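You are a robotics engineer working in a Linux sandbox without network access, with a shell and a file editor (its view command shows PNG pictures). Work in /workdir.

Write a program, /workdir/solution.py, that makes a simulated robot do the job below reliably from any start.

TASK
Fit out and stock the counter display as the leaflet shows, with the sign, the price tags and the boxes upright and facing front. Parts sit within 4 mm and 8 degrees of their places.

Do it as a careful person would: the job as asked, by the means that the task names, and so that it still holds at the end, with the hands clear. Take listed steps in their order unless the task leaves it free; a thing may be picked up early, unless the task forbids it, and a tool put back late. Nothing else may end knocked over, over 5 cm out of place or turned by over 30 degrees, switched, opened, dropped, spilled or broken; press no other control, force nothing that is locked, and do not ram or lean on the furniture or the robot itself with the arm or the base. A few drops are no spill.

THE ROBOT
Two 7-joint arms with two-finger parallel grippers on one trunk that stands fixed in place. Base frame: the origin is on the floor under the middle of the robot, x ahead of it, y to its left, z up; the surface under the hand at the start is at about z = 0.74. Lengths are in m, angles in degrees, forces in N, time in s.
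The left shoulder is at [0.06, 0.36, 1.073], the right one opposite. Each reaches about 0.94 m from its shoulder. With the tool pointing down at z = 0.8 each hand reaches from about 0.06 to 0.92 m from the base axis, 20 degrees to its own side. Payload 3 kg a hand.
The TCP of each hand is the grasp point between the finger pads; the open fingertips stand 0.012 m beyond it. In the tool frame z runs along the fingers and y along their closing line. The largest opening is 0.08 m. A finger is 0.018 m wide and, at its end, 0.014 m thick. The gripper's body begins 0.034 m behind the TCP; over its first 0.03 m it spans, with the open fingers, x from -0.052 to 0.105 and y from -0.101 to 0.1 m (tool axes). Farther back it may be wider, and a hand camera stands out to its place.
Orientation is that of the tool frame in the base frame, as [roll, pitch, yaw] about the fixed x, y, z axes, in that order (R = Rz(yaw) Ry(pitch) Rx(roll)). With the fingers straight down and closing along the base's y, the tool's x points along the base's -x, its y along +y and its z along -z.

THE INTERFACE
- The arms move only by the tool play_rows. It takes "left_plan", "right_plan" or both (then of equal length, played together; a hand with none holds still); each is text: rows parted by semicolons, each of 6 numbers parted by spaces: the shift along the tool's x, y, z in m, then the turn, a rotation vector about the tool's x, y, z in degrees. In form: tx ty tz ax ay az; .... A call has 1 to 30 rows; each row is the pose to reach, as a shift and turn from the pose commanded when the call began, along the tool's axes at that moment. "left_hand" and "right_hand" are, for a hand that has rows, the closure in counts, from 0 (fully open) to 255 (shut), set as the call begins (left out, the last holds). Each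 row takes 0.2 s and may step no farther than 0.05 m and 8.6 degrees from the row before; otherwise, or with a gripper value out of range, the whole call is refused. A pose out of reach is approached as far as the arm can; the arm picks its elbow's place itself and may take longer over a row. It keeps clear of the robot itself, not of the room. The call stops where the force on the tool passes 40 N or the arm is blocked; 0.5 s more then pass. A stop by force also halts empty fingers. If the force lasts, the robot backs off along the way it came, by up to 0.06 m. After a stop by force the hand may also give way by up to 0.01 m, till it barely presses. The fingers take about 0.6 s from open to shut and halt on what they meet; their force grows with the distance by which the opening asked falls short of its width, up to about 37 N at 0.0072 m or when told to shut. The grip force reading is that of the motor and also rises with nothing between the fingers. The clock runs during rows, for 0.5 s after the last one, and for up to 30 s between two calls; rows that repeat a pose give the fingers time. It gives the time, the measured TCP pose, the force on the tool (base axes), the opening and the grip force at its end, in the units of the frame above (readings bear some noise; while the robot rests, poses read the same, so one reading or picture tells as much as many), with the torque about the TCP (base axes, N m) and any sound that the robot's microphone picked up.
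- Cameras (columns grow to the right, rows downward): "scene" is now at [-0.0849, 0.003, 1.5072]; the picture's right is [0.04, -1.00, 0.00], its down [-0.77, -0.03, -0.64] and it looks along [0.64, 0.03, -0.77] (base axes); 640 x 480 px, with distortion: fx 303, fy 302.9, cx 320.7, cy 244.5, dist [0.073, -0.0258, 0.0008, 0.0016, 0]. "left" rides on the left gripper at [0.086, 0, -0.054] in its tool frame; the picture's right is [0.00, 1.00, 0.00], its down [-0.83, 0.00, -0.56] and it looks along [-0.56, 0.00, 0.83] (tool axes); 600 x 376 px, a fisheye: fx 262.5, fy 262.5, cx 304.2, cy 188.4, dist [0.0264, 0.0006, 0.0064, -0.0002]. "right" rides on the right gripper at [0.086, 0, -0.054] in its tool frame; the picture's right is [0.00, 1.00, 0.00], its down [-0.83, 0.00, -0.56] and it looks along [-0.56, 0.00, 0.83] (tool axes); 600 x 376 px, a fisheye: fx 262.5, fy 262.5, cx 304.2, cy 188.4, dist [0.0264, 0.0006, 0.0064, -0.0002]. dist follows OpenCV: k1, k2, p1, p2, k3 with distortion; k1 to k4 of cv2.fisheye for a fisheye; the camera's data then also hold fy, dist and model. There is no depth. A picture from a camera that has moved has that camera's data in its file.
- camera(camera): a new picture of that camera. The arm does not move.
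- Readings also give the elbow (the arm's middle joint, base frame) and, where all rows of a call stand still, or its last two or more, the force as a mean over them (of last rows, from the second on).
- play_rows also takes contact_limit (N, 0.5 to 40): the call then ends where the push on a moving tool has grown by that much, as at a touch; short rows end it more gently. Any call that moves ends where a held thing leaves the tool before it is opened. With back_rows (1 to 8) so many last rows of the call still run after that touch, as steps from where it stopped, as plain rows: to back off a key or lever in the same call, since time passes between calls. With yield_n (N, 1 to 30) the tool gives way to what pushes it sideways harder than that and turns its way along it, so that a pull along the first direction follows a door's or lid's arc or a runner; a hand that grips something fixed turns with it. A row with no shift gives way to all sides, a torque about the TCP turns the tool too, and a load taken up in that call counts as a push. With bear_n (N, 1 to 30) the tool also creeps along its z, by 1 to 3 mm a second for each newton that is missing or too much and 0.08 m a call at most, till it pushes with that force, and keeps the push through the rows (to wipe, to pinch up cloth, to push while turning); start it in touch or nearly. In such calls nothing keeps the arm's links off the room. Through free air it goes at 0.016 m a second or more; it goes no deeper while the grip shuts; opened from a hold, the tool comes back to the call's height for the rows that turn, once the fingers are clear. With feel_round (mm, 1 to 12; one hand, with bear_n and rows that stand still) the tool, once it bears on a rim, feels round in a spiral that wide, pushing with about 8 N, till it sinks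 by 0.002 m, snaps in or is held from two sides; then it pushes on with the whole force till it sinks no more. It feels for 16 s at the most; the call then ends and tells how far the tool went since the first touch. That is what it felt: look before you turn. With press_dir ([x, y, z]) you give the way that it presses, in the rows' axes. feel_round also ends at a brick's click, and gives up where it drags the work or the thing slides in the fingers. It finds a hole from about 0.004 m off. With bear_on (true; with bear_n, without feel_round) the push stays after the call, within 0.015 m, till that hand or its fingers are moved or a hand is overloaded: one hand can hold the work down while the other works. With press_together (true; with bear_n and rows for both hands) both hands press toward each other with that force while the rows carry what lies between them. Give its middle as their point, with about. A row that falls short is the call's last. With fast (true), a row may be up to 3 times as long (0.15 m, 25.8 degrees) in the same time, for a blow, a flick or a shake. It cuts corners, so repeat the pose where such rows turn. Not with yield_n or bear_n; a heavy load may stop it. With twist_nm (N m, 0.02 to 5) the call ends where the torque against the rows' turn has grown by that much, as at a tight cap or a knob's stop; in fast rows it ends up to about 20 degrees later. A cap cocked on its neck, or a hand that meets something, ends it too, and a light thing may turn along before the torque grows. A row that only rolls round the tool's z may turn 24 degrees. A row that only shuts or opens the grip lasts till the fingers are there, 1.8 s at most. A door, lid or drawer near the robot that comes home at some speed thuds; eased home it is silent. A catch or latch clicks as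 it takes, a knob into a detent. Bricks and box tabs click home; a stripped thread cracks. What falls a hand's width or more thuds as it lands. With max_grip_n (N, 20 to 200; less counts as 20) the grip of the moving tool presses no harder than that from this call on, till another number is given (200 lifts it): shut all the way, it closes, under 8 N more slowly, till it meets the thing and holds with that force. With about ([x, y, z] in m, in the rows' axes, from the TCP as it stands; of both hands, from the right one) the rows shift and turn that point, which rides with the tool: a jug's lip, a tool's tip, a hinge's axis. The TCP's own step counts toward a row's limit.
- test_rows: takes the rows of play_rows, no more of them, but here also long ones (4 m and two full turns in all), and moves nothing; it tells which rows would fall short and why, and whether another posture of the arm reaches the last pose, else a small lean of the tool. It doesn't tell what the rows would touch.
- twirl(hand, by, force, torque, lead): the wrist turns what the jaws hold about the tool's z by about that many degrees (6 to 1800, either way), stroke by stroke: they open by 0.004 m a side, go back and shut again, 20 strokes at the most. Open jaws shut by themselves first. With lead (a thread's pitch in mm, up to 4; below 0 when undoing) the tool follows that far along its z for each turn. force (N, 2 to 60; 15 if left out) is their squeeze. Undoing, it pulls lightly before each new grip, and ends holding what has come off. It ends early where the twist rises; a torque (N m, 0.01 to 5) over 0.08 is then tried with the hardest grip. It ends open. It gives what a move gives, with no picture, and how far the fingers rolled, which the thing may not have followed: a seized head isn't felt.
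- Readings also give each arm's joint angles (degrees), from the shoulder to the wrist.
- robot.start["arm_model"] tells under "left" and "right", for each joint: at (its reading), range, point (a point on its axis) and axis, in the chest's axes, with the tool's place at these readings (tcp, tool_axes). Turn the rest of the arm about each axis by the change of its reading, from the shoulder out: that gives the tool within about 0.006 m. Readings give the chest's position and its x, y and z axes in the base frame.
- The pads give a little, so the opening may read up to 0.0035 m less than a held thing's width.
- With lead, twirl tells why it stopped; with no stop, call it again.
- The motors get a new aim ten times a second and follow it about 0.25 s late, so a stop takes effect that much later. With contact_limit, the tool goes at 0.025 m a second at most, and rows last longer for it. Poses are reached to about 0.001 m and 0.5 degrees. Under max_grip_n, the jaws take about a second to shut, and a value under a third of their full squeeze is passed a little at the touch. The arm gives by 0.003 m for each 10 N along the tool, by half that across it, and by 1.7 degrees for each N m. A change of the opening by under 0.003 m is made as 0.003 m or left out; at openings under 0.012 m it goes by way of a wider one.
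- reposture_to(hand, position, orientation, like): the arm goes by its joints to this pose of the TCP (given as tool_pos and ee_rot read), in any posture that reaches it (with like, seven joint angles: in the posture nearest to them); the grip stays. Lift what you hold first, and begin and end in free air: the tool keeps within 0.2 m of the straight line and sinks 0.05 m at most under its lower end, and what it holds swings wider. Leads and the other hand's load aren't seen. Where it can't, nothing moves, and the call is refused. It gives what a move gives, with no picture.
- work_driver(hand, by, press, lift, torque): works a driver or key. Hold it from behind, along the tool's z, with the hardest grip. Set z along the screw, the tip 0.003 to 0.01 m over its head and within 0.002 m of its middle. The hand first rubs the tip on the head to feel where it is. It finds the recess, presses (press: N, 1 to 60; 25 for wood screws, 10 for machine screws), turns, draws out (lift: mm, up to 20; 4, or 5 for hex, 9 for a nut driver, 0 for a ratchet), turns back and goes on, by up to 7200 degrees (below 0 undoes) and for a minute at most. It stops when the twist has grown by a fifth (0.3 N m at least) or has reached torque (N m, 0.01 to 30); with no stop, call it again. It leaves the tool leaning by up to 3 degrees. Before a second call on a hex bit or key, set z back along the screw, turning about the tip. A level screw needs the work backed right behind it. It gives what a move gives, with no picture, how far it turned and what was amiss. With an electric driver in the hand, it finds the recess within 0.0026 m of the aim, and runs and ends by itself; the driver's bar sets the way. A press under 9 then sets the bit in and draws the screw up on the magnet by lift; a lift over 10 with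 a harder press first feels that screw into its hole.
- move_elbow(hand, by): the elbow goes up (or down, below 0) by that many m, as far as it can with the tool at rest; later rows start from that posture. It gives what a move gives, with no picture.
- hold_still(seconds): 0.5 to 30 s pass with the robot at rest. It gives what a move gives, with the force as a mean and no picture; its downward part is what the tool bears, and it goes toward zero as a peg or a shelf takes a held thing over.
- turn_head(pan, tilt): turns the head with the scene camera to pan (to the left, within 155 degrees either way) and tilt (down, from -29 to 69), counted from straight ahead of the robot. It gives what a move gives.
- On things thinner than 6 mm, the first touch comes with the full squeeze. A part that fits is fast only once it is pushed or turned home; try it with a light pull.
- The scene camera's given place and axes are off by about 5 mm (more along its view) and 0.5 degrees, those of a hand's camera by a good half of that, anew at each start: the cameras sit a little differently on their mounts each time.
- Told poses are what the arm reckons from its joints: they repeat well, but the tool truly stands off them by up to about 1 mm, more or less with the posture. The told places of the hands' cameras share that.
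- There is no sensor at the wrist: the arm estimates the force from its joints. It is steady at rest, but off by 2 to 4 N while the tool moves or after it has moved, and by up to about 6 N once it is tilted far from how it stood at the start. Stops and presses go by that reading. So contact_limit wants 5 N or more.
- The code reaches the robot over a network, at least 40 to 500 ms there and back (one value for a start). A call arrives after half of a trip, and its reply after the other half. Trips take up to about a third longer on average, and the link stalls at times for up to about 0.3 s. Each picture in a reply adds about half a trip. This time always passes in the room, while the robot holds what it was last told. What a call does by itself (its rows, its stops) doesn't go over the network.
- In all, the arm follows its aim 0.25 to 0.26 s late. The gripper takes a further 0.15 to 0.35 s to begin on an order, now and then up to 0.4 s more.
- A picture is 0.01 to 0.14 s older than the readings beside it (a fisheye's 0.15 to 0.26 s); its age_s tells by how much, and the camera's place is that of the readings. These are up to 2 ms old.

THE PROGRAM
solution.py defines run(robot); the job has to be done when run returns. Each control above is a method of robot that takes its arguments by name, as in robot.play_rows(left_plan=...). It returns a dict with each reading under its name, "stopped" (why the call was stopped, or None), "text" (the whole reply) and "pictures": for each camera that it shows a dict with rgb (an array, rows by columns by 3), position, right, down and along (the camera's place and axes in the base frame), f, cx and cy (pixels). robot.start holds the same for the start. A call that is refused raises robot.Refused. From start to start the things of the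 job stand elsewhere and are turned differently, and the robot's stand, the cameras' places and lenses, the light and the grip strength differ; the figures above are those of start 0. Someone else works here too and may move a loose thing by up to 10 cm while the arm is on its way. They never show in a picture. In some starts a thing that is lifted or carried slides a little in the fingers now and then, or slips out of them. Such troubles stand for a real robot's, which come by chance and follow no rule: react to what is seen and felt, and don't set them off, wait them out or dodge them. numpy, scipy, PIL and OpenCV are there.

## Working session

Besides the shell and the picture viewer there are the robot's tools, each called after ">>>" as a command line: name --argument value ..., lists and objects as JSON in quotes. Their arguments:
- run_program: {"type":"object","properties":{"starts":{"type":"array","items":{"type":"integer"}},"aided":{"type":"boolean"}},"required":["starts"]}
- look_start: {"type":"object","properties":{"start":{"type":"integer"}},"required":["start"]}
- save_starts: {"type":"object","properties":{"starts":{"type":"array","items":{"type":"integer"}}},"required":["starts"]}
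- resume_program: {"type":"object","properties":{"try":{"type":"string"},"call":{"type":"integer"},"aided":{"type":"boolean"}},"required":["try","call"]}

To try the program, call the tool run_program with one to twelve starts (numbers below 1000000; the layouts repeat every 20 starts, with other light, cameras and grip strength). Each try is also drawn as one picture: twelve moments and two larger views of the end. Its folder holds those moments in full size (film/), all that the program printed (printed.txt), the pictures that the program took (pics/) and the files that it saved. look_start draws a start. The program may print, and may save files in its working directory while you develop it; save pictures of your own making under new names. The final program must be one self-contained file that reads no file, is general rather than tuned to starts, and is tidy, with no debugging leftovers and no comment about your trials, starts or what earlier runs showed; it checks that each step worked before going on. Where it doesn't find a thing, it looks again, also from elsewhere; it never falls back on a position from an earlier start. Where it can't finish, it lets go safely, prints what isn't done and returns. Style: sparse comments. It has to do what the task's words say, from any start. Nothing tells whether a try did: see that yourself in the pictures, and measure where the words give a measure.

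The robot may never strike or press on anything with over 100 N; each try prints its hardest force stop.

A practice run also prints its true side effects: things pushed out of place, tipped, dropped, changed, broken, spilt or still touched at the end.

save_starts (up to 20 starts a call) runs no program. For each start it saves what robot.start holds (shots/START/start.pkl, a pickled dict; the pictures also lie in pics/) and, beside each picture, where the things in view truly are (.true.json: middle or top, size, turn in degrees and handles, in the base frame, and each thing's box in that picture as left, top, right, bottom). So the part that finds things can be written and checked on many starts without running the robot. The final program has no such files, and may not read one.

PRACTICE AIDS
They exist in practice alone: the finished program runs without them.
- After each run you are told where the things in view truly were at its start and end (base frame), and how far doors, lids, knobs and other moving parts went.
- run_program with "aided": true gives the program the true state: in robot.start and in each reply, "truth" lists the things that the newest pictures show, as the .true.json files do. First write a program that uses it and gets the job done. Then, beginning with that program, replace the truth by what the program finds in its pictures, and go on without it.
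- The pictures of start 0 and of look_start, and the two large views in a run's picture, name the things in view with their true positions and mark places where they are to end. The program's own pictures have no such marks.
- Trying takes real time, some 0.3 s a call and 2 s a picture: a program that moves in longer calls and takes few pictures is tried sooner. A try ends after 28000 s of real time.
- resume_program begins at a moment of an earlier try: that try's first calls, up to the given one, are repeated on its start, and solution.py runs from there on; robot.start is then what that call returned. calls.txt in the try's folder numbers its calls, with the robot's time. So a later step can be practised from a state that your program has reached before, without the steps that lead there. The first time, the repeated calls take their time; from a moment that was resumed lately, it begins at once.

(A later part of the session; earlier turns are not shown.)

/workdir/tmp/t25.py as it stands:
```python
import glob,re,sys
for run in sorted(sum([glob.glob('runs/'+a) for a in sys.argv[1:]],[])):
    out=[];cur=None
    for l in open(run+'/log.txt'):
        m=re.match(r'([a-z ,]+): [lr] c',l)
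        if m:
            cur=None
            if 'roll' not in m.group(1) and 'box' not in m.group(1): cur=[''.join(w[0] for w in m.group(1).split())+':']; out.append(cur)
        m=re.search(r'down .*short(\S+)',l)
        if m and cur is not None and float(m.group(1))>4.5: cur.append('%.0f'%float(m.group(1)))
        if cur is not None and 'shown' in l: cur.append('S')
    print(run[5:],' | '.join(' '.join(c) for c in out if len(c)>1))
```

>>> run_program --starts '[65,70,71,74,75,76,77,78,79,80,81,82]' --aided true

```text
start 65: the program ran to its end; ended at 1365 s after 662 calls; force stops 0; side effects: none; picture: runs/016_start65/film.png
truly, at the start (base frame, m): counter display middle [0.577, 0.054, 0.797], turned -91.0 degrees; white price tag middle [0.316, -0.004, 0.779], turned -88.0 degrees; red price tag middle [0.309, 0.216, 0.779], turned -88.0 degrees; yellow price tag middle [0.319, -0.114, 0.779], turned -88.0 degrees; green price tag middle [0.312, 0.106, 0.779], turned -88.0 degrees; shelf divider middle [0.367, 0.228, 0.784], turned -88.0 degrees; shelf divider middle [0.378, -0.122, 0.784], turned -88.0 degrees; header sign middle [0.372, 0.053, 0.825], turned -88.0 degrees; mini cling film roll middle [0.414, 0.41, 0.767], turned 0.0 degrees; mini cling film roll middle [0.417, 0.498, 0.767], turned -4.0 degrees; mini cling film roll middle [0.42, 0.586, 0.767], turned -1.0 degrees; mini cling film box middle [0.639, 0.382, 0.766], turned -1.0 degrees; mini cling film box middle [0.641, 0.457, 0.766], turned -3.0 degrees; mini cling film box middle [0.643, 0.532, 0.766], turned -1.0 degrees; mini cling film box middle [0.646, 0.607, 0.766], turned -3.0 degrees; snack bag roll middle [0.452, -0.283, 0.767], turned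 -178.0 degrees
truly, at the end (base frame, m): counter display middle [0.577, 0.054, 0.797], turned -91.0 degrees; white price tag middle [0.433, 0.17, 0.777], turned -91.0 degrees; red price tag middle [0.429, -0.055, 0.777], turned -91.0 degrees; yellow price tag middle [0.582, 0.167, 0.838], turned -91.0 degrees; green price tag middle [0.577, -0.059, 0.838], turned -91.0 degrees; shelf divider middle [0.503, 0.055, 0.798], turned -1.0 degrees; shelf divider middle [0.652, 0.052, 0.859], turned 179.0 degrees; header sign middle [0.724, 0.05, 0.9], turned -91.0 degrees; mini cling film roll middle [0.538, 0.169, 0.787], turned 89.0 degrees; mini cling film roll middle [0.506, 0.17, 0.82], turned -91.0 degrees; mini cling film roll middle [0.474, 0.17, 0.787], turned -91.0 degrees; mini cling film box middle [0.625, 0.166, 0.892], turned -91.0 degrees; mini cling film box middle [0.624, 0.165, 0.847], turned -91.0 degrees; mini cling film box middle [0.688, 0.165, 0.892], turned -93.0 degrees; snack bag roll middle [0.533, -0.059, 0.787], turned -91.0 degrees; snack bag roll middle [0.47, -0.056, 0.787], turned 89.0 degrees
The display is fitted out and stocked.

start 70: the program ran to its end; ended at 1460 s after 646 calls; force stops 0; side effects: none; picture: runs/016_start70/film.png
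truly, at the start (base frame, m): counter display middle [0.613, 0.019, 0.797], turned -93.0 degrees; white price tag middle [0.327, -0.029, 0.779], turned -90.0 degrees; red price tag middle [0.329, 0.191, 0.779], turned -90.0 degrees; yellow price tag middle [0.327, -0.139, 0.779], turned -90.0 degrees; green price tag middle [0.328, 0.081, 0.779], turned -90.0 degrees; shelf divider middle [0.387, 0.201, 0.784], turned -90.0 degrees; shelf divider middle [0.385, -0.149, 0.784], turned -90.0 degrees; header sign middle [0.386, 0.026, 0.825], turned -90.0 degrees; mini cling film roll middle [0.4, 0.379, 0.767], turned 0.0 degrees; mini cling film roll middle [0.403, 0.467, 0.767], turned -4.0 degrees; mini cling film roll middle [0.407, 0.555, 0.767], turned -1.0 degrees; mini cling film box middle [0.624, 0.351, 0.766], turned -1.0 degrees; mini cling film box middle [0.627, 0.426, 0.766], turned -3.0 degrees; mini cling film box middle [0.63, 0.501, 0.766], turned -2.0 degrees; mini cling film box middle [0.632, 0.576, 0.766], turned -4.0 degrees; snack bag roll middle [0.5, -0.33, 0.767], turned -177.0 degrees
truly, at the end (base frame, m): counter display middle [0.613, 0.019, 0.797], turned -93.0 degrees; white price tag middle [0.473, 0.138, 0.777], turned -93.0 degrees; red price tag middle [0.462, -0.086, 0.777], turned -93.0 degrees; yellow price tag middle [0.62, 0.131, 0.838], turned -93.0 degrees; green price tag middle [0.609, -0.093, 0.838], turned -93.0 degrees; shelf divider middle [0.54, 0.023, 0.798], turned -3.0 degrees; shelf divider middle [0.687, 0.015, 0.859], turned 177.0 degrees; header sign middle [0.76, 0.011, 0.9], turned -93.0 degrees; mini cling film roll middle [0.577, 0.135, 0.787], turned 87.0 degrees; mini cling film roll middle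 [0.545, 0.136, 0.821], turned 87.0 degrees; mini cling film roll middle [0.514, 0.137, 0.787], turned -93.0 degrees; mini cling film box middle [0.727, 0.126, 0.892], turned -94.0 degrees; mini cling film box middle [0.662, 0.13, 0.892], turned -93.0 degrees; mini cling film box middle [0.662, 0.129, 0.847], turned -93.0 degrees; snack bag roll middle [0.566, -0.092, 0.787], turned -93.0 degrees; snack bag roll middle [0.534, -0.091, 0.82], turned -93.0 degrees
The display is fitted out and stocked.

start 71: the program ran to its end; ended at 1394 s after 659 calls; force stops 0; side effects: none; picture: runs/016_start71/film.png
truly, at the start (base frame, m): counter display middle [0.632, 0.096, 0.797], turned -91.0 degrees; white price tag middle [0.373, 0.02, 0.779], turned -90.0 degrees; red price tag middle [0.373, 0.24, 0.779], turned -90.0 degrees; yellow price tag middle [0.373, -0.09, 0.779], turned -90.0 degrees; green price tag middle [0.373, 0.13, 0.779], turned -90.0 degrees; shelf divider middle [0.431, 0.25, 0.784], turned -90.0 degrees; shelf divider middle [0.431, -0.1, 0.784], turned -90.0 degrees; header sign middle [0.431, 0.075, 0.825], turned -90.0 degrees; mini cling film roll middle [0.469, 0.413, 0.767], turned 1.0 degrees; mini cling film roll middle [0.471, 0.501, 0.767], turned -3.0 degrees; mini cling film roll middle [0.473, 0.589, 0.767], turned 0.0 degrees; mini cling film box middle [0.693, 0.387, 0.766], turned 0.0 degrees; mini cling film box middle [0.695, 0.462, 0.766], turned -2.0 degrees; mini cling film box middle [0.697, 0.537, 0.766], turned -1.0 degrees; mini cling film box middle [0.698, 0.612, 0.766], turned -3.0 degrees; snack bag roll middle [0.464, -0.256, 0.767], turned -178.0 degrees
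truly, at the end (base frame, m): counter display middle [0.632, 0.096, 0.797], turned -91.0 degrees; white price tag middle [0.488, 0.212, 0.777], turned -91.0 degrees; red price tag middle [0.483, -0.013, 0.777], turned -91.0 degrees; yellow price tag middle [0.636, 0.209, 0.838], turned -91.0 degrees; green price tag middle [0.631, -0.016, 0.838], turned -91.0 degrees; shelf divider middle [0.559, 0.098, 0.798], turned -2.0 degrees; shelf divider middle [0.706, 0.094, 0.859], turned 179.0 degrees; header sign middle [0.777, 0.092, 0.9], turned -91.0 degrees; mini cling film roll middle [0.561, 0.211, 0.82], turned -91.0 degrees; mini cling film roll middle [0.529, 0.213, 0.787], turned -91.0 degrees; mini cling film roll middle [0.593, 0.211, 0.787], turned -91.0 degrees; mini cling film box middle [0.679, 0.208, 0.892], turned -91.0 degrees; mini cling film box middle [0.679, 0.209, 0.847], turned -91.0 degrees; mini cling film box middle [0.743, 0.207, 0.892], turned -93.0 degrees; mini cling film box middle [0.742, 0.206, 0.847], turned -91.0 degrees; snack bag roll middle [0.587, -0.016, 0.787], turned 89.0 degrees
The display is fitted out and stocked.

start 74: the program ran to its end; ended at 1397 s after 698 calls; force stops 0; side effects: none; picture: runs/016_start74/film.png
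truly, at the start (base frame, m): counter display middle [0.69, 0.01, 0.797], turned -91.0 degrees; white price tag middle [0.431, -0.029, 0.779], turned -90.0 degrees; red price tag middle [0.431, 0.191, 0.779], turned -90.0 degrees; yellow price tag middle [0.431, -0.139, 0.779], turned -90.0 degrees; green price tag middle [0.431, 0.081, 0.779], turned -90.0 degrees; shelf divider middle [0.489, 0.202, 0.784], turned -90.0 degrees; shelf divider middle [0.489, -0.148, 0.784], turned -90.0 degrees; header sign middle [0.489, 0.027, 0.825], turned -90.0 degrees; mini cling film roll middle [0.515, 0.365, 0.767], turned 1.0 degrees; mini cling film roll middle [0.517, 0.453, 0.767], turned -3.0 degrees; mini cling film roll middle [0.518, 0.541, 0.767], turned 0.0 degrees; mini cling film box middle [0.74, 0.341, 0.766], turned 0.0 degrees; mini cling film box middle [0.741, 0.416, 0.766], turned -2.0 degrees; mini cling film box middle [0.742, 0.491, 0.766], turned 0.0 degrees; mini cling film box middle [0.744, 0.566, 0.766], turned -2.0 degrees; snack bag roll middle [0.528, -0.3, 0.767], turned -179.0 degrees
truly, at the end (base frame, m): counter display middle [0.69, 0.01, 0.797], turned -91.0 degrees; white price tag middle [0.545, 0.124, 0.777], turned -90.0 degrees; red price tag middle [0.542, -0.1, 0.777], turned -91.0 degrees; yellow price tag middle [0.694, 0.122, 0.838], turned -91.0 degrees; green price tag middle [0.69, -0.102, 0.838], turned -90.0 degrees; shelf divider middle [0.764, 0.008, 0.859], turned -1.0 degrees; shelf divider middle [0.617, 0.011, 0.798], turned 179.0 degrees; header sign middle [0.837, 0.007, 0.9], turned -91.0 degrees; mini cling film roll middle [0.618, 0.124, 0.82], turned 89.0 degrees; mini cling film roll middle [0.587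, 0.125, 0.787], turned -91.0 degrees; mini cling film roll middle [0.65, 0.125, 0.787], turned -91.0 degrees; mini cling film box middle [0.735, 0.124, 0.892], turned -90.0 degrees; mini cling film box middle [0.737, 0.124, 0.847], turned -91.0 degrees; mini cling film box middle [0.799, 0.121, 0.892], turned -92.0 degrees; snack bag roll middle [0.647, -0.103, 0.787], turned -91.0 degrees; snack bag roll middle [0.615, -0.103, 0.82], turned -91.0 degrees
The display is fitted out and stocked.

start 75: the program ran to its end; ended at 1579 s after 784 calls; force stops 1, the hardest at 40 N; side effects: none; picture: runs/016_start75/film.png
truly, at the start (base frame, m): counter display middle [0.587, 0.098, 0.797], turned -91.0 degrees; white price tag middle [0.314, 0.066, 0.779], turned -90.0 degrees; red price tag middle [0.316, 0.286, 0.779], turned -90.0 degrees; yellow price tag middle [0.314, -0.044, 0.779], turned -90.0 degrees; green price tag middle [0.315, 0.176, 0.779], turned -90.0 degrees; shelf divider middle [0.374, 0.296, 0.784], turned -90.0 degrees; shelf divider middle [0.372, -0.054, 0.784], turned -90.0 degrees; header sign middle [0.373, 0.121, 0.825], turned -90.0 degrees; mini cling film roll middle [0.424, 0.457, 0.767], turned 0.0 degrees; mini cling film roll middle [0.427, 0.545, 0.767], turned -4.0 degrees; mini cling film roll middle [0.43, 0.633, 0.767], turned -1.0 degrees; mini cling film box middle [0.648, 0.428, 0.766], turned -1.0 degrees; mini cling film box middle [0.651, 0.503, 0.766], turned -3.0 degrees; mini cling film box middle [0.653, 0.578, 0.766], turned -2.0 degrees; mini cling film box middle [0.656, 0.653, 0.766], turned -4.0 degrees; snack bag roll middle [0.41, -0.22, 0.767], turned -176.0 degrees
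truly, at the end (base frame, m): counter display middle [0.587, 0.098, 0.797], turned -91.0 degrees; white price tag middle [0.443, 0.213, 0.777], turned -91.0 degrees; red price tag middle [0.438, -0.01, 0.777], turned -91.0 degrees; yellow price tag middle [0.591, 0.21, 0.838], turned -91.0 degrees; green price tag middle [0.586, -0.014, 0.838], turned -91.0 degrees; shelf divider middle [0.513, 0.1, 0.798], turned -1.0 degrees; shelf divider middle [0.661, 0.097, 0.859], turned 179.0 degrees; header sign middle [0.734, 0.094, 0.9], turned -91.0 degrees; mini cling film roll middle [0.516, 0.213, 0.821], turned -91.0 degrees; mini cling film roll middle [0.484, 0.213, 0.787], turned -91.0 degrees; mini cling film roll middle [0.547, 0.212, 0.787], turned -91.0 degrees; mini cling film box middle [0.632, 0.21, 0.892], turned -91.0 degrees; mini cling film box middle [0.632, 0.21, 0.847], turned -91.0 degrees; mini cling film box middle [0.697, 0.208, 0.892], turned -92.0 degrees; mini cling film box middle [0.697, 0.208, 0.847], turned -91.0 degrees; snack bag roll middle [0.543, -0.014, 0.787], turned 89.0 degrees
box, front: stopped in row 5 (left hand): the held thing left the tool; the commanded pose is now the measured one
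The display is fitted out and stocked.

start 76: the program ran to its end; ended at 1593 s after 675 calls; force stops 0; side effects: none; picture: runs/016_start76/film.png
truly, at the start (base frame, m): counter display middle [0.635, 0.084, 0.797], turned -92.0 degrees; white price tag middle [0.354, 0.019, 0.779], turned -88.0 degrees; red price tag middle [0.347, 0.239, 0.779], turned -88.0 degrees; yellow price tag middle [0.357, -0.091, 0.779], turned -88.0 degrees; green price tag middle [0.35, 0.129, 0.779], turned -88.0 degrees; shelf divider middle [0.404, 0.251, 0.784], turned -88.0 degrees; shelf divider middle [0.415, -0.099, 0.784], turned -88.0 degrees; header sign middle [0.41, 0.076, 0.825], turned -88.0 degrees; mini cling film roll middle [0.465, 0.418, 0.767], turned 1.0 degrees; mini cling film roll middle [0.467, 0.506, 0.767], turned -3.0 degrees; mini cling film roll middle [0.469, 0.594, 0.767], turned 0.0 degrees; mini cling film box middle [0.689, 0.392, 0.766], turned 0.0 degrees; mini cling film box middle [0.691, 0.467, 0.766], turned -2.0 degrees; mini cling film box middle [0.693, 0.542, 0.766], turned -1.0 degrees; mini cling film box middle [0.695, 0.617, 0.766], turned -3.0 degrees; snack bag roll middle [0.478, -0.269, 0.767], turned -177.0 degrees
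truly, at the end (base frame, m): counter display middle [0.635, 0.084, 0.797], turned -92.0 degrees; white price tag middle [0.493, 0.203, 0.777], turned -92.0 degrees; red price tag middle [0.484, -0.022, 0.777], turned -92.0 degrees; yellow price tag middle [0.641, 0.197, 0.838], turned -92.0 degrees; green price tag middle [0.632, -0.028, 0.838], turned -92.0 degrees; shelf divider middle [0.561, 0.087, 0.798], turned -2.0 degrees; shelf divider middle [0.709, 0.081, 0.859], turned 178.0 degrees; header sign middle [0.783, 0.077, 0.9], turned -92.0 degrees; mini cling film roll middle [0.566, 0.201, 0.821], turned -92.0 degrees; mini cling film roll middle [0.534, 0.202, 0.787], turned -92.0 degrees; mini cling film roll middle [0.598, 0.201, 0.787], turned -92.0 degrees; mini cling film box middle [0.683, 0.196, 0.892], turned -92.0 degrees; mini cling film box middle [0.683, 0.195, 0.847], turned -92.0 degrees; mini cling film box middle [0.748, 0.192, 0.892], turned -94.0 degrees; mini cling film box middle [0.747, 0.192, 0.847], turned -92.0 degrees; snack bag roll middle [0.589, -0.029, 0.787], turned -92.0 degrees
The display is fitted out and stocked.

start 77: the program ran to its end; ended at 1343 s after 680 calls; force stops 0; side effects: none; picture: runs/016_start77/film.png
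truly, at the start (base frame, m): counter display middle [0.59, 0.028, 0.797], turned -93.0 degrees; white price tag middle [0.311, -0.029, 0.779], turned -90.0 degrees; red price tag middle [0.312, 0.191, 0.779], turned -90.0 degrees; yellow price tag middle [0.31, -0.139, 0.779], turned -90.0 degrees; green price tag middle [0.311, 0.081, 0.779], turned -90.0 degrees; shelf divider middle [0.37, 0.2, 0.784], turned -90.0 degrees; shelf divider middle [0.368, -0.15, 0.784], turned -90.0 degrees; header sign middle [0.369, 0.025, 0.825], turned -90.0 degrees; mini cling film roll middle [0.422, 0.351, 0.767], turned 5.0 degrees; mini cling film roll middle [0.417, 0.439, 0.767], turned 1.0 degrees; mini cling film roll middle [0.412, 0.527, 0.767], turned 4.0 degrees; mini cling film box middle [0.648, 0.343, 0.766], turned 4.0 degrees; mini cling film box middle [0.643, 0.418, 0.766], turned 2.0 degrees; mini cling film box middle [0.639, 0.493, 0.766], turned 4.0 degrees; mini cling film box middle [0.635, 0.568, 0.766], turned 2.0 degrees; snack bag roll middle [0.463, -0.305, 0.767], turned 178.0 degrees
truly, at the end (base frame, m): counter display middle [0.59, 0.028, 0.797], turned -93.0 degrees; white price tag middle [0.449, 0.148, 0.777], turned -93.0 degrees; red price tag middle [0.438, -0.078, 0.777], turned -93.0 degrees; yellow price tag middle [0.597, 0.14, 0.838], turned -93.0 degrees; green price tag middle [0.586, -0.084, 0.838], turned -93.0 degrees; shelf divider middle [0.516, 0.031, 0.798], turned -2.0 degrees; shelf divider middle [0.664, 0.024, 0.859], turned 177.0 degrees; header sign middle [0.736, 0.02, 0.9], turned -93.0 degrees; mini cling film roll middle [0.553, 0.144, 0.787], turned -93.0 degrees; mini cling film roll middle [0.49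, 0.148, 0.787], turned 87.0 degrees; mini cling film roll middle [0.522, 0.143, 0.82], turned -93.0 degrees; mini cling film box middle [0.638, 0.139, 0.892], turned -92.0 degrees; mini cling film box middle [0.639, 0.139, 0.847], turned -93.0 degrees; mini cling film box middle [0.701, 0.135, 0.892], turned -94.0 degrees; snack bag roll middle [0.543, -0.083, 0.787], turned -93.0 degrees; snack bag roll middle [0.479, -0.081, 0.787], turned 87.0 degrees
The display is fitted out and stocked.

start 78: the program ran to its end; ended at 1294 s after 662 calls; force stops 0; side effects: none; picture: runs/016_start78/film.png
truly, at the start (base frame, m): counter display middle [0.591, 0.157, 0.797], turned -93.0 degrees; white price tag middle [0.323, 0.12, 0.779], turned -90.0 degrees; red price tag middle [0.323, 0.34, 0.779], turned -90.0 degrees; yellow price tag middle [0.323, 0.01, 0.779], turned -90.0 degrees; green price tag middle [0.323, 0.23, 0.779], turned -90.0 degrees; shelf divider middle [0.381, 0.35, 0.784], turned -90.0 degrees; shelf divider middle [0.381, 0.0, 0.784], turned -90.0 degrees; header sign middle [0.381, 0.175, 0.825], turned -90.0 degrees; mini cling film roll middle [0.425, 0.507, 0.767], turned 6.0 degrees; mini cling film roll middle [0.419, 0.595, 0.767], turned 2.0 degrees; mini cling film roll middle [0.412, 0.683, 0.767], turned 5.0 degrees; mini cling film box middle [0.651, 0.504, 0.766], turned 5.0 degrees; mini cling film box middle [0.646, 0.578, 0.766], turned 3.0 degrees; mini cling film box middle [0.64, 0.653, 0.766], turned 5.0 degrees; mini cling film box middle [0.634, 0.728, 0.766], turned 3.0 degrees; snack bag roll middle [0.462, -0.16, 0.767], turned 178.0 degrees
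truly, at the end (base frame, m): counter display middle [0.591, 0.157, 0.797], turned -93.0 degrees; white price tag middle [0.45, 0.276, 0.777], turned -92.0 degrees; red price tag middle [0.44, 0.05, 0.777], turned -93.0 degrees; yellow price tag middle [0.596, 0.269, 0.838], turned -93.0 degrees; green price tag middle [0.588, 0.045, 0.838], turned -93.0 degrees; shelf divider middle [0.519, 0.16, 0.798], turned -2.0 degrees; shelf divider middle [0.666, 0.154, 0.859], turned 177.0 degrees; header sign middle [0.74, 0.15, 0.9], turned -93.0 degrees; mini cling film roll middle [0.523, 0.276, 0.82], turned -92.0 degrees; mini cling film roll middle [0.491, 0.276, 0.787], turned -92.0 degrees; mini cling film roll middle [0.554, 0.271, 0.787], turned -92.0 degrees; mini cling film box middle [0.707, 0.266, 0.892], turned -94.0 degrees; mini cling film box middle [0.64, 0.269, 0.892], turned -93.0 degrees; mini cling film box middle [0.64, 0.269, 0.847], turned -93.0 degrees; snack bag roll middle [0.513, 0.047, 0.82], turned -93.0 degrees; snack bag roll middle [0.481, 0.048, 0.787], turned 87.0 degrees
The display is fitted out and stocked.

start 79: the program ran to its end; ended at 1698 s after 731 calls; force stops 0; side effects: none; picture: runs/016_start79/film.png
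truly, at the start (base frame, m): counter display middle [0.706, 0.05, 0.797], turned -91.0 degrees; white price tag middle [0.433, -0.024, 0.779], turned -83.0 degrees; red price tag middle [0.408, 0.194, 0.779], turned -83.0 degrees; yellow price tag middle [0.446, -0.134, 0.779], turned -83.0 degrees; green price tag middle [0.421, 0.085, 0.779], turned -83.0 degrees; shelf divider middle [0.465, 0.211, 0.784], turned -83.0 degrees; shelf divider middle [0.505, -0.137, 0.784], turned -83.0 degrees; header sign middle [0.485, 0.037, 0.825], turned -83.0 degrees; mini cling film roll middle [0.515, 0.374, 0.767], turned 2.0 degrees; mini cling film roll middle [0.515, 0.462, 0.767], turned -2.0 degrees; mini cling film roll middle [0.515, 0.55, 0.767], turned 1.0 degrees; mini cling film box middle [0.74, 0.353, 0.766], turned 1.0 degrees; mini cling film box middle [0.74, 0.428, 0.766], turned -1.0 degrees; mini cling film box middle [0.74, 0.503, 0.766], turned 0.0 degrees; mini cling film box middle [0.74, 0.578, 0.766], turned -2.0 degrees; snack bag roll middle [0.566, -0.327, 0.767], turned -179.0 degrees
truly, at the end (base frame, m): counter display middle [0.706, 0.05, 0.797], turned -91.0 degrees; white price tag middle [0.561, 0.164, 0.777], turned -90.0 degrees; red price tag middle [0.558, -0.061, 0.777], turned -91.0 degrees; yellow price tag middle [0.709, 0.162, 0.838], turned -91.0 degrees; green price tag middle [0.706, -0.062, 0.838], turned -91.0 degrees; shelf divider middle [0.78, 0.049, 0.859], turned 179.0 degrees; shelf divider middle [0.632, 0.051, 0.798], turned 179.0 degrees; header sign middle [0.853, 0.047, 0.9], turned -91.0 degrees; mini cling film roll middle [0.634, 0.164, 0.82], turned -91.0 degrees; mini cling film roll middle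 [0.602, 0.164, 0.787], turned -91.0 degrees; mini cling film roll middle [0.666, 0.164, 0.787], turned -91.0 degrees; mini cling film box middle [0.751, 0.162, 0.892], turned -90.0 degrees; mini cling film box middle [0.751, 0.162, 0.847], turned -90.0 degrees; mini cling film box middle [0.816, 0.161, 0.892], turned -92.0 degrees; snack bag roll middle [0.663, -0.062, 0.787], turned -91.0 degrees; snack bag roll middle [0.599, -0.063, 0.787], turned -91.0 degrees
The display is fitted out and stocked.

start 80: the program ran to its end; ended at 1808 s after 766 calls; force stops 0; side effects: none; picture: runs/016_start80/film.png
truly, at the start (base frame, m): counter display middle [0.699, -0.027, 0.797], turned 1.0 degrees; white price tag middle [0.353, -0.029, 0.779], turned -93.0 degrees; red price tag middle [0.366, 0.19, 0.779], turned -93.0 degrees; yellow price tag middle [0.347, -0.139, 0.779], turned -93.0 degrees; green price tag middle [0.359, 0.08, 0.779], turned -93.0 degrees; shelf divider middle [0.424, 0.197, 0.784], turned -93.0 degrees; shelf divider middle [0.404, -0.153, 0.784], turned -93.0 degrees; header sign middle [0.414, 0.022, 0.825], turned -93.0 degrees; mini cling film roll middle [0.412, 0.369, 0.767], turned 2.0 degrees; mini cling film roll middle [0.413, 0.457, 0.767], turned -2.0 degrees; mini cling film roll middle [0.413, 0.545, 0.767], turned 1.0 degrees; mini cling film box middle [0.637, 0.348, 0.766], turned 1.0 degrees; mini cling film box middle [0.638, 0.423, 0.766], turned -1.0 degrees; mini cling film box middle [0.638, 0.498, 0.766], turned 0.0 degrees; mini cling film box middle [0.638, 0.573, 0.766], turned -2.0 degrees; snack bag roll middle [0.418, -0.309, 0.767], turned -177.0 degrees
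truly, at the end (base frame, m): counter display middle [0.699, -0.027, 0.797], turned 1.0 degrees; white price tag middle [0.59, -0.176, 0.777], turned 1.0 degrees; red price tag middle [0.814, -0.171, 0.777], turned 1.0 degrees; yellow price tag middle [0.587, -0.028, 0.838], turned 1.0 degrees; green price tag middle [0.812, -0.023, 0.838], turned 2.0 degrees; shelf divider middle [0.701, -0.1, 0.798], turned 91.0 degrees; shelf divider middle [0.697, 0.048, 0.859], turned -89.0 degrees; header sign middle [0.696, 0.12, 0.9], turned 1.0 degrees; mini cling film roll middle [0.585, -0.071, 0.787], turned -179.0 degrees; mini cling film roll middle [0.587, -0.135, 0.787], turned -179.0 degrees; mini cling film roll middle [0.588, -0.103, 0.82], turned 1.0 degrees; mini cling film box middle [0.583, 0.078, 0.847], turned 1.0 degrees; mini cling film box middle [0.583, 0.079, 0.892], turned -1.0 degrees; mini cling film box middle [0.585, 0.013, 0.892], turned 2.0 degrees; mini cling film box middle [0.586, 0.013, 0.847], turned 1.0 degrees; snack bag roll middle [0.812, -0.067, 0.787], turned 1.0 degrees
The display is fitted out and stocked.

start 81: the program ran to its end; ended at 1385 s after 672 calls; force stops 0; side effects: none; picture: runs/016_start81/film.png
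truly, at the start (base frame, m): counter display middle [0.605, 0.03, 0.797], turned -95.0 degrees; white price tag middle [0.304, -0.023, 0.779], turned -92.0 degrees; red price tag middle [0.313, 0.196, 0.779], turned -92.0 degrees; yellow price tag middle [0.3, -0.133, 0.779], turned -92.0 degrees; green price tag middle [0.309, 0.086, 0.779], turned -92.0 degrees; shelf divider middle [0.371, 0.204, 0.784], turned -92.0 degrees; shelf divider middle [0.357, -0.146, 0.784], turned -92.0 degrees; header sign middle [0.364, 0.029, 0.825], turned -92.0 degrees; mini cling film roll middle [0.432, 0.363, 0.767], turned 2.0 degrees; mini cling film roll middle [0.432, 0.451, 0.767], turned -2.0 degrees; mini cling film roll middle [0.432, 0.539, 0.767], turned 1.0 degrees; mini cling film box middle [0.657, 0.343, 0.766], turned 1.0 degrees; mini cling film box middle [0.657, 0.418, 0.766], turned -1.0 degrees; mini cling film box middle [0.657, 0.493, 0.766], turned 0.0 degrees; mini cling film box middle [0.657, 0.568, 0.766], turned -2.0 degrees; snack bag roll middle [0.513, -0.305, 0.767], turned -176.0 degrees
truly, at the end (base frame, m): counter display middle [0.605, 0.03, 0.797], turned -95.0 degrees; white price tag middle [0.468, 0.153, 0.777], turned -94.0 degrees; red price tag middle [0.45, -0.07, 0.777], turned -95.0 degrees; yellow price tag middle [0.616, 0.143, 0.838], turned -95.0 degrees; green price tag middle [0.598, -0.082, 0.838], turned -95.0 degrees; shelf divider middle [0.532, 0.036, 0.798], turned -4.0 degrees; shelf divider middle [0.679, 0.024, 0.859], turned 175.0 degrees; header sign middle [0.752, 0.017, 0.9], turned -95.0 degrees; mini cling film roll middle [0.573, 0.148, 0.787], turned -95.0 degrees; mini cling film roll middle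 [0.51, 0.151, 0.787], turned 86.0 degrees; mini cling film roll middle [0.541, 0.149, 0.82], turned -95.0 degrees; mini cling film box middle [0.657, 0.139, 0.892], turned -95.0 degrees; mini cling film box middle [0.659, 0.139, 0.847], turned -94.0 degrees; mini cling film box middle [0.721, 0.134, 0.892], turned -96.0 degrees; snack bag roll middle [0.554, -0.08, 0.787], turned -95.0 degrees; snack bag roll middle [0.522, -0.077, 0.82], turned -95.0 degrees
The display is fitted out and stocked.

start 82: the program ran to its end; ended at 1297 s after 665 calls; force stops 0; side effects: none; picture: runs/016_start82/film.png
truly, at the start (base frame, m): counter display middle [0.611, 0.172, 0.797], turned -91.0 degrees; white price tag middle [0.335, 0.139, 0.779], turned -91.0 degrees; red price tag middle [0.339, 0.359, 0.779], turned -91.0 degrees; yellow price tag middle [0.333, 0.029, 0.779], turned -91.0 degrees; green price tag middle [0.337, 0.249, 0.779], turned -91.0 degrees; shelf divider middle [0.397, 0.368, 0.784], turned -91.0 degrees; shelf divider middle [0.391, 0.018, 0.784], turned -91.0 degrees; header sign middle [0.394, 0.193, 0.825], turned -91.0 degrees; mini cling film roll middle [0.437, 0.518, 0.767], turned 3.0 degrees; mini cling film roll middle [0.436, 0.606, 0.767], turned -1.0 degrees; mini cling film roll middle [0.436, 0.694, 0.767], turned 2.0 degrees; mini cling film box middle [0.662, 0.5, 0.766], turned 2.0 degrees; mini cling film box middle [0.662, 0.575, 0.766], turned 0.0 degrees; mini cling film box middle [0.661, 0.65, 0.766], turned 1.0 degrees; mini cling film box middle [0.66, 0.725, 0.766], turned -1.0 degrees; snack bag roll middle [0.459, -0.159, 0.767], turned -179.0 degrees
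truly, at the end (base frame, m): counter display middle [0.611, 0.172, 0.797], turned -91.0 degrees; white price tag middle [0.468, 0.287, 0.777], turned -92.0 degrees; red price tag middle [0.462, 0.063, 0.777], turned -92.0 degrees; yellow price tag middle [0.616, 0.284, 0.838], turned -91.0 degrees; green price tag middle [0.61, 0.06, 0.838], turned -91.0 degrees; shelf divider middle [0.685, 0.17, 0.859], turned -2.0 degrees; shelf divider middle [0.538, 0.174, 0.798], turned 178.0 degrees; header sign middle [0.758, 0.167, 0.9], turned -91.0 degrees; mini cling film roll middle [0.541, 0.288, 0.82], turned -91.0 degrees; mini cling film roll middle [0.509, 0.288, 0.787], turned -91.0 degrees; mini cling film roll middle [0.572, 0.287, 0.787], turned -91.0 degrees; mini cling film box middle [0.658, 0.285, 0.892], turned -91.0 degrees; mini cling film box middle [0.657, 0.285, 0.847], turned -91.0 degrees; mini cling film box middle [0.721, 0.282, 0.892], turned -93.0 degrees; mini cling film box middle [0.722, 0.282, 0.847], turned -91.0 degrees; snack bag roll middle [0.535, 0.062, 0.82], turned -91.0 degrees
silver roll, back: there is no free way
The display is fitted out and stocked.
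```

```bash
cd /workdir && python3 dev/anom.py '016_*' | grep -v ' scan ' | cut -c1-150 | head -150; python3 tmp/t25.py '016_*'
```

```text
== 016_start65
yellow tag: l c1.1 s-1 cam-1 ln0 rl0 rel[0 0] t=278
  down p35 #165 short15.9 F[-1.0 0.0 -0.9] stopped in row 6 (left hand):  q[31 20 -10 126 6 34 -75]
red tag: r c3.5 s7 cam+1 ln-0 rl0 rel[-0 0] t=475
  down p53 #273 short15.3 F[0.0 -0.3 -0.2] stopped in row 6 (right hand): q[41 19 -2 142 2 19 -52]
red roll, back: l c6.6 s68 cam+1 ln-0 rl28 rel[-6 8] t=942
  slide p102 #504 m0.76 [-1.0 1.4 5.0]
  watch p102 #504 op41.8 F[0.5 2.1 -2.5] true[-1.2 1.7 4.5] y1 t47 d[0.4 0.0 -7.4 0.0 5.0 0.0]
silver roll, front: l c4.0 s-50 cam-1 ln-2 rl3 rel[-8 8] t=1183
  slide p120 #592 m0.89 [-0.6 -0.3 3.3]
silver roll, top: l c3.9 s-23 cam-1 ln0 rl15 rel[-4 9] t=1297
FINAL 2 unseen; top box, back [-0.8 3.4 0.1]; silver roll, top [-2.0 -0.3 -0.8]
== 016_start70
silver roll, back: l c9.2 s-67 cam-1 ln1 rl34 rel[-9 10] t=1146
  again p111 #529 sup0.90 [-4.9 1.1 0.1 0.0 -0.0 -0.1] e0.63 true[2.3 -1.5 0.1] y-0 t75
silver roll, top: l c3.7 s-44 cam-1 ln0 rl16 rel[-4 8] t=1372
  again p130 #616 sup0.90 [-4.7 0.4 0.7 0.0 -0.1 0.0] e0.70 true[1.6 -1.0 -0.5] y-0 t45
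FINAL 2 unseen; top box, back [0.3 3.6 0.4]; silver roll, back [-1.7 0.8 0.5]
== 016_start71
green tag: r c1.2 s1 cam+1 ln-0 rl0 rel[0 0] t=357
  watch p41 #190 op2.2 F[1.1 1.5 -0.5] true[-2.1 0.3 -16.8] y0 t1 d[2.2 0.1 -0.2 0.0 -0.1 0.0]
  down p41 #195 short13.4 F[-2.2 -0.7 0.0] stopped in row 9 (right hand): q[35 33 -4 100 4 47 -60]
  shown p42 #199 sup1.00 [-2.5 0.0 -16.7 0.0 -1.0 0.0] e1.00 true[0.6 0.2 -0.0] y0 t1
  watch p44 #203 op2.2 F[-1.1 0.6 -0.7] true[1.0 0.1 -0.1] y0 t0 d[-0.6 0.1 -17.0 0.1 -1.2 0.0]
  watch p45 #209 op2.2 F[-0.9 1.3 -1.0] true[1.0 -0.3 0.1] y-0 t0 d[-0.9 0.1 -17.1 0.0 -1.2 -0.1]
  down p45 #213 short17.2 F[-1.4 1.8 1.0] stopped in row 4 (right hand): q[35 33 -5 101 5 46 -61]
white tag: l c0.9 s-0 cam-1 ln0 rl0 rel[0 0] t=456
  down p51 #249 short15.9 F[-0.1 -1.0 0.8] stopped in row 6 (left hand):  q[14 17 5 146 -4 18 -70]
silver roll, back: l c9.8 s-68 cam-1 ln-1 rl30 rel[-11 11] t=1116
  slide p119 #563 m0.68 [-0.8 0.0 3.9]
  watch p119 #563 op45.5 F[1.4 0.4 -1.9] true[-1.1 -0.5 -0.9] y0 t56 d[0.4 -0.4 -4.7 0.0 3.9 -0.4]
silver roll, top: l c3.2 s-23 cam-1 ln0 rl15 rel[-5 6] t=1327
FINAL 2 unseen; top box, back [-1.0 3.2 0.4]; sign [0.7 -2.2 1.3]
== 016_start74
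sign: r c8.0 s89 cam+1 ln-37 rl0 rel[0 0] t=198
  down p29 #129 short4.6 F[-1.1 4.5 17.7]  q[4 59 18 48 23 67 -85]
  down p29 #130 short30.5 F[0.5 1.4 2.2] stopped in row 5 (right hand): q[4 59 17 47 22 68 -84]
  down p29 #131 short30.5 F[-0.5 0.7 0.8] stopped in row 7 (right hand): q[5 60 17 46 22 69 -84]
  shown p30 #136 sup0.99 [0.4 0.0 1.7 -0.0 0.8 -0.0] e1.00 true[-0.2 0.6 0.1] y-0 t37
  down p33 #154 short30.6 F[-0.7 0.7 1.1] stopped in row 5 (right hand): q[4 60 20 45 18 68 -82]
  down p33 #155 short30.8 F[-0.4 2.1 0.7] stopped in row 7 (right hand): q[4 62 20 43 18 70 -82]
  shown p34 #160 sup1.00 [-0.3 0.1 1.2 -0.0 0.5 -0.0] e1.00 true[0.4 0.7 -0.2] y-0 t35
  watch p36 #165 op2.7 F[-1.0 0.9 -1.6] true[2.1 0.6 -1.0] y-0 t0 d[-1.6 -0.3 3.6 0.1 2.1 0.3]
  watch p37 #170 op2.7 F[-0.3 0.2 -0.7] true[2.0 0.2 -0.3] y-0 t1 d[-1.7 -0.1 3.6 0.0 2.2 0.1]
red tag: l c1.2 s3 cam-1 ln-5 rl0 rel[0 -0] t=564
  post p62 #321 sup0.94 [1.7 -1.0 0.1 0.0 0.0 -0.4] e0.90 true[-1.6 -1.4 -0.7] y0 t3
silver roll, top: l c3.2 s-23 cam-1 ln1 rl17 rel[-3 9] t=1309
FINAL 2 unseen; box, front [-2.1 1.2 0.3]; top box, back [0.1 2.2 0.3]
== 016_start75
yellow tag: l c1.0 s-1 cam-1 ln0 rl0 rel[-0 0] t=277
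  watch p35 #159 op2.3 F[-1.4 2.2 0.6] true[5.6 -0.4 -13.2] y-0 t2 d[-4.5 0.3 -0.2 -0.1 0.1 0.2]
  down p35 #164 short7.6 F[-2.4 1.6 2.4] stopped in row 11 (left hand): q[23 18 -7 127 4 36 -78]
  shown p36 #168 sup1.00 [3.4 -0.0 -13.7 0.0 -1.9 -0.0] e1.00 true[1.0 -1.6 0.3] y-0 t2
  watch p38 #172 op2.3 F[-0.8 0.8 0.4] true[-0.3 0.1 0.0] y0 t0 d[1.1 -0.2 -13.6 -0.2 -1.9 -0.0]
  watch p39 #178 op2.3 F[0.4 0.5 -0.3] true[0.1 0.1 -0.1] y-0 t1 d[1.1 -0.2 -13.5 -0.3 -2.0 0.0]
green tag: l c1.9 s3 cam-1 ln-6 rl0 rel[-0 0] t=363
  watch p44 #204 op2.3 F[-0.2 0.4 -0.9] true[3.6 -0.2 -16.8] y0 t4 d[-5.0 0.2 0.2 0.0 0.2 -0.1]
  down p44 #209 short9.6 F[0.0 0.0 1.4] stopped in row 9 (left hand):  q[30 33 8 100 -12 52 -46]
  shown p45 #213 sup1.00 [1.5 -0.0 -17.3 -0.0 -3.6 0.0] e1.00 true[1.1 -1.3 -0.1] y0 t10
  watch p47 #217 op2.3 F[-0.8 -0.3 -1.0] true[-0.1 -0.2 0.6] y-0 t0 d[-1.2 -0.2 -17.2 -0.2 -3.5 -0.2]
  watch p48 #223 op2.3 F[-1.6 -0.8 2.3] true[-0.1 0.4 0.4] y0 t0 d[-1.2 -0.3 -17.3 -0.3 -3.5 -0.2]
white tag: r c1.2 s0 cam+1 ln5 rl0 rel[0 0] t=448
  down p54 #263 short18.2 F[1.5 4.7 3.7] stopped in row 6 (right hand): q[55 46 1 89 -5 49 -29]
  down p54 #264 short17.6 F[0.2 3.9 3.2] stopped in row 7 (right hand): q[55 46 2 89 -5 49 -29]
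  down p55 #270 short18.1 F[0.2 0.5 2.8] stopped in row 6 (right hand): q[55 46 2 88 -5 49 -30]
  down p55 #271 short18.2 F[0.0 1.5 3.9] stopped in row 6 (right hand): q[55 46 2 89 -5 49 -29]
  down p56 #277 short17.8 F[0.5 1.5 2.4] stopped in row 6 (right hand): q[55 46 2 89 -6 49 -28]
  down p56 #278 short11.5 F[0.1 9.5 15.3]  q[55 47 2 88 -6 48 -28]
  shown p57 #282 sup0.46 [1.5 0.0 2.2 -0.0 -10.9 -0.0] e0.28 true[0.4 0.6 -0.7] y-0 t7
  down p59 #295 short10.6 F[-1.0 1.1 2.6] stopped in row 9 (right hand): q[54 47 3 88 -6 49 -28]
  down p59 #296 short9.1 F[-3.9 0.6 17.2]  q[54 47 3 88 -6 48 -28]
  post p60 #301 sup0.33 [-0.4 1.6 0.0 -0.0 -0.0 0.9] e0.41 true[4.2 -0.6 7.4] y-1 t14
  again p61 #307 sup0.85 [2.6 0.1 6.6 -0.1 -13.8 -0.2] e0.78 true[1.3 1.1 0.8] y0 t14
  note p61 #307 MISPLACED [2.6 0.1 6.6 -0.1 -13.8 -0.2]
white tag: l c1.4 s1 cam-1 ln-4 rl0 rel[0 0] t=589
  post p62 #309 sup0.79 [0.9 0.8 0.0 0.0 -0.0 0.3] e0.47 true[0.4 0.2 0.6] y-0 t14
  gripped p65 #323 op2.6 F[0.9 -0.1 -0.5] true[0.4 -0.3 -0.5] y0 t14 d[-0.0 0.0 -0.0 0.0 -0.0 -0.0]
  down p67 #336 short15.6 F[-0.3 2.1 0.7] stopped in row 5 (left hand):  q[26 13 -5 153 -8 16 -63]
red tag: r c4.1 s5 cam+1 ln-0 rl0 rel[0 0] t=649
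  pre p69 #347 sup0.31 [2.3 1.2 -0.0 0.0 0.0 2.1] e0.17 true[-33.2 -0.3 -0.0] y2 t0
  again p70 #352 sup0.46 [3.1 1.6 0.0 -0.0 0.0 3.1] e0.16 true[-34.1 -0.1 -0.0] y1 t0
box, front: l c4.2 s-32 cam-1 ln0 rl0 rel[0 0] t=806
  note p86 #433 CARRY stopped in row 5 (left hand): the held thing left the tool
green roll, back: r c1.5 s39 cam+1 ln-1 rl-0 rel[0 0] t=1010
  slide p109 #540 m0.67 [-1.1 4.0 3.6]
  watch p109 #540 op42.9 F[-0.4 1.0 0.5]  d[0.7 0.0 -6.5 0.0 3.6 0.0]
  watch p110 #543 op42.9 F[-1.1 -0.3 1.8]  d[0.7 0.0 -6.5 0.0 3.6 0.0]
silver roll, top: l c4.1 s-23 cam-1 ln1 rl15 rel[-7 8] t=1518
FINAL 2 unseen; top box, back [0.4 2.6 0.3]; box, back [0.4 2.6 0.3]
== 016_start76
sign: l c1.2 s-25 cam-1 ln0 rl0 rel[0 0] t=259
  post p31 #144 sup0.89 [1.2 5.0 0.1 0.0 0.2 -0.0] e0.81 true[0.3 -2.5 1.0] y0 t2
white tag: l c0.9 s-0 cam-1 ln0 rl0 rel[0 0] t=483
  down p49 #244 short15.6 F[0.3 0.8 1.3] stopped in row 6 (left hand):  q[17 18 3 144 -4 19 -70]
green roll, back: r c1.6 s39 cam+1 ln-0 rl1 rel[-0 0] t=869
  again p82 #399 sup0.73 [-4.6 0.0 0.4 0.0 0.2 0.3] e0.68
silver roll, top: l c3.3 s-26 cam-1 ln-0 rl18 rel[-2 10] t=1517
FINAL 2 unseen; top box, back [0.1 3.4 0.2]; silver roll, back [-3.0 0.5 0.3]
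== 016_start77
silver roll, back: l c9.2 s-67 cam-1 ln0 rl33 rel[-9 10] t=1010
  again p112 #550 sup0.90 [-6.2 0.6 0.0 -0.0 -0.1 -0.0] e0.59 true[3.9 -0.8 0.2] y-0 t45
silver roll, front: l c3.4 s-54 cam-1 ln-0 rl5 rel[-6 7] t=1154
  pre p119 #589 sup0.87 [-2.7 0.4 -0.2 0.0 -0.4 -0.0] e0.48 true[6.6 -1.1 0.4] y-0 t45
silver roll, top: l c3.7 s-23 cam-1 ln-0 rl15 rel[-6 7] t=1281
FINAL 2 unseen; silver roll, front [-2.8 -1.3 0.4]; red roll, front [1.5 -1.8 0.4]
== 016_start78
yellow tag: l c0.9 s-0 cam-1 ln-0 rl0 rel[-0 0] t=263
  watch p35 #154 op2.2 F[0.3 -0.3 0.2] true[6.5 0.1 -16.1] y0 t0 d[-6.5 -0.4 -0.0 0.1 0.1 -0.1]
  down p35 #159 short11.4 F[-1.3 0.8 0.5] stopped in row 9 (left hand):  q[18 16 -7 128 5 36 -85]
  shown p36 #163 sup1.00 [6.1 -0.0 -15.6 0.0 -0.2 -0.0] e1.00 true[-0.5 0.7 -0.3] y0 t0
  watch p38 #167 op2.2 F[-0.4 0.4 0.2] true[-1.0 0.2 -0.5] y0 t0 d[0.5 -0.2 -15.8 0.0 -0.1 0.0]
  watch p39 #173 op2.2 F[-1.1 0.3 0.1] true[-0.7 -0.3 -0.2] y0 t0 d[0.6 -0.2 -16.0 -0.0 -0.1 0.1]
green tag: r c3.3 s6 cam+1 ln-0 rl0 rel[0 0] t=346
  post p46 #215 sup0.78 [-2.8 0.9 -0.0 -0.0 -0.0 0.1] e0.72 true[3.2 -1.4 0.2] y-1 t0
silver roll, back: l c11.3 s-75 cam-1 ln-8 rl31 rel[-10 11] t=1010
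  slide p117 #550 m0.83 [-0.9 0.8 4.2]
  watch p117 #550 op45.7 F[-0.8 0.2 -0.1] true[-1.4 0.4 2.4] y-0 t91 d[0.1 -0.1 -6.4 -0.0 4.2 -0.1]
  slide p118 #553 m0.72 [-2.7 5.8 18.7]
  watch p118 #553 op45.7 F[-1.4 -0.2 -0.9] true[-1.1 -8.7 14.7] y-4 t59 d[-4.2 -0.4 -30.0 -0.1 18.7 -0.2]
silver roll, top: l c3.8 s-24 cam-1 ln-1 rl15 rel[-6 8] t=1216
  near p133 #629 sup0.84 [2.6 0.1 -0.1 0.0 0.0 0.0] e0.28 true[-3.8 -0.1 0.5] y-0 t75
  near p135 #638 sup0.84 [2.5 0.2 -0.2 0.0 0.0 0.0] e0.29 true[-4.0 0.0 0.7] y-0 t75
  post p139 #657 sup0.47 [-0.9 0.9 -0.1 0.0 0.1 1.1] e0.31 true[-1.8 -0.8 -0.6] y-1 t75
FINAL 2 unseen; top box, back [-1.3 6.0 0.3]; silver roll, top [-3.5 0.1 -0.6]
== 016_start79
upper divider: l c1.0 s-5 cam+1 ln2 rl0 rel[0 -0] t=79
  sight p17 #54 sup0.37/574 [-0.2 1.6 0.9 -0.2]
  down p17 #58 short16.7 F[-1.3 1.1 1.6] stopped in row 6 (left hand):  q[18 55 10 62 -10 62 -153]
  down p17 #59 short17.1 F[-0.9 0.2 4.9] stopped in row 6 (left hand):  q[18 55 10 62 -10 62 -153]
  down p18 #65 short16.3 F[-0.8 1.5 1.2] stopped in row 6 (left hand):  q[18 55 10 62 -10 62 -152]
  down p18 #66 short15.0 F[0.0 1.6 1.2] stopped in row 6 (left hand):  q[18 55 10 61 -10 63 -153]
  down p19 #72 short13.5 F[0.5 -1.5 1.2] stopped in row 7 (left hand):  q[17 54 11 63 -10 61 -153]
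  down p19 #73 short13.1 F[-2.0 -1.7 2.3] stopped in row 6 (left hand):  q[17 54 11 63 -11 62 -153]
  down p20 #79 short12.4 F[-2.1 0.5 2.8] stopped in row 9 (left hand):  q[17 54 11 63 -11 62 -152]
  down p20 #80 short8.9 F[-2.9 1.0 3.8] stopped in row 6 (left hand):  q[17 54 11 65 -11 60 -152]
  shown p21 #85 sup1.00 [-2.3 0.0 0.9 -0.0 6.8 -0.0] e1.00 true[1.0 -0.4 0.2] y0 t5
  watch p23 #90 op3.5 F[0.5 1.4 1.8] true[-1.0 0.8 0.7] y0 t0 d[-1.3 -0.0 1.2 -0.0 6.5 -0.1]
  watch p24 #96 op3.5 F[0.2 0.4 2.0] true[-0.9 0.5 0.0] y-0 t0 d[-1.3 0.0 1.2 0.0 6.5 -0.1]
  down p24 #100 short11.1 F[-1.1 -0.1 3.0] stopped in row 10 (left hand): q[16 63 14 46 -11 75 -154]
  down p24 #101 short8.9 F[-5.5 1.5 14.6]  q[17 64 14 46 -11 75 -155]
  post p25 #106 sup0.46 [2.6 -3.2 0.0 0.0 -0.1 -1.8] e0.41 true[3.4 2.2 8.8] y2 t9
  again p26 #111 sup0.85 [5.8 -0.5 8.9 -0.1 -9.0 -0.2] e0.72 true[0.3 -0.7 -0.1] y-0 t9
  note p26 #111 MISPLACED [5.8 -0.5 8.9 -0.1 -9.0 -0.2]
upper divider: l c1.7 s-9 cam-1 ln1 rl0 rel[0 -0] t=257
  post p27 #116 sup1.00 [1.8 0.3 -0.1 -0.0 0.2 0.2] e1.00 true[-1.5 -1.0 -0.3] y-0 t9
  gripped p29 #128 op3.5 F[0.9 1.7 0.4] true[-1.4 -1.1 -0.2] y-0 t9 d[-0.0 -0.0 0.0 0.0 0.0 -0.0]
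white tag: l c1.1 s-0 cam-1 ln0 rl0 rel[0 -0] t=655
  down p61 #315 short16.2 F[-1.0 0.1 1.8] stopped in row 7 (left hand):  q[27 26 -5 129 6 26 -74]
  down p61 #316 short14.7 F[-3.4 -1.1 0.5] stopped in row 5 (left hand):  q[26 26 -5 129 6 26 -74]
  down p62 #322 short17.3 F[-0.7 0.6 0.8] stopped in row 5 (left hand):  q[27 26 -5 129 5 25 -73]
016_start65 yt: 16 | rt: 15
016_start70 
016_start71 gt: 13 S 17 | wt: 16
016_start74 s: 5 30 30 S 31 31 S
016_start75 yt: 8 S | gt: 10 S | wt: 18 18 18 18 18 12 S 11 9 | wt: 16
016_start76 wt: 16
016_start77 
016_start78 yt: 11 S
016_start79 ud: 17 17 16 15 14 13 12 9 S 11 9 | wt: 16 15 17 17
016_start80 yt: 24 24 24 24 24 24 24 24 22 9 S
016_start81 
016_start82 
```

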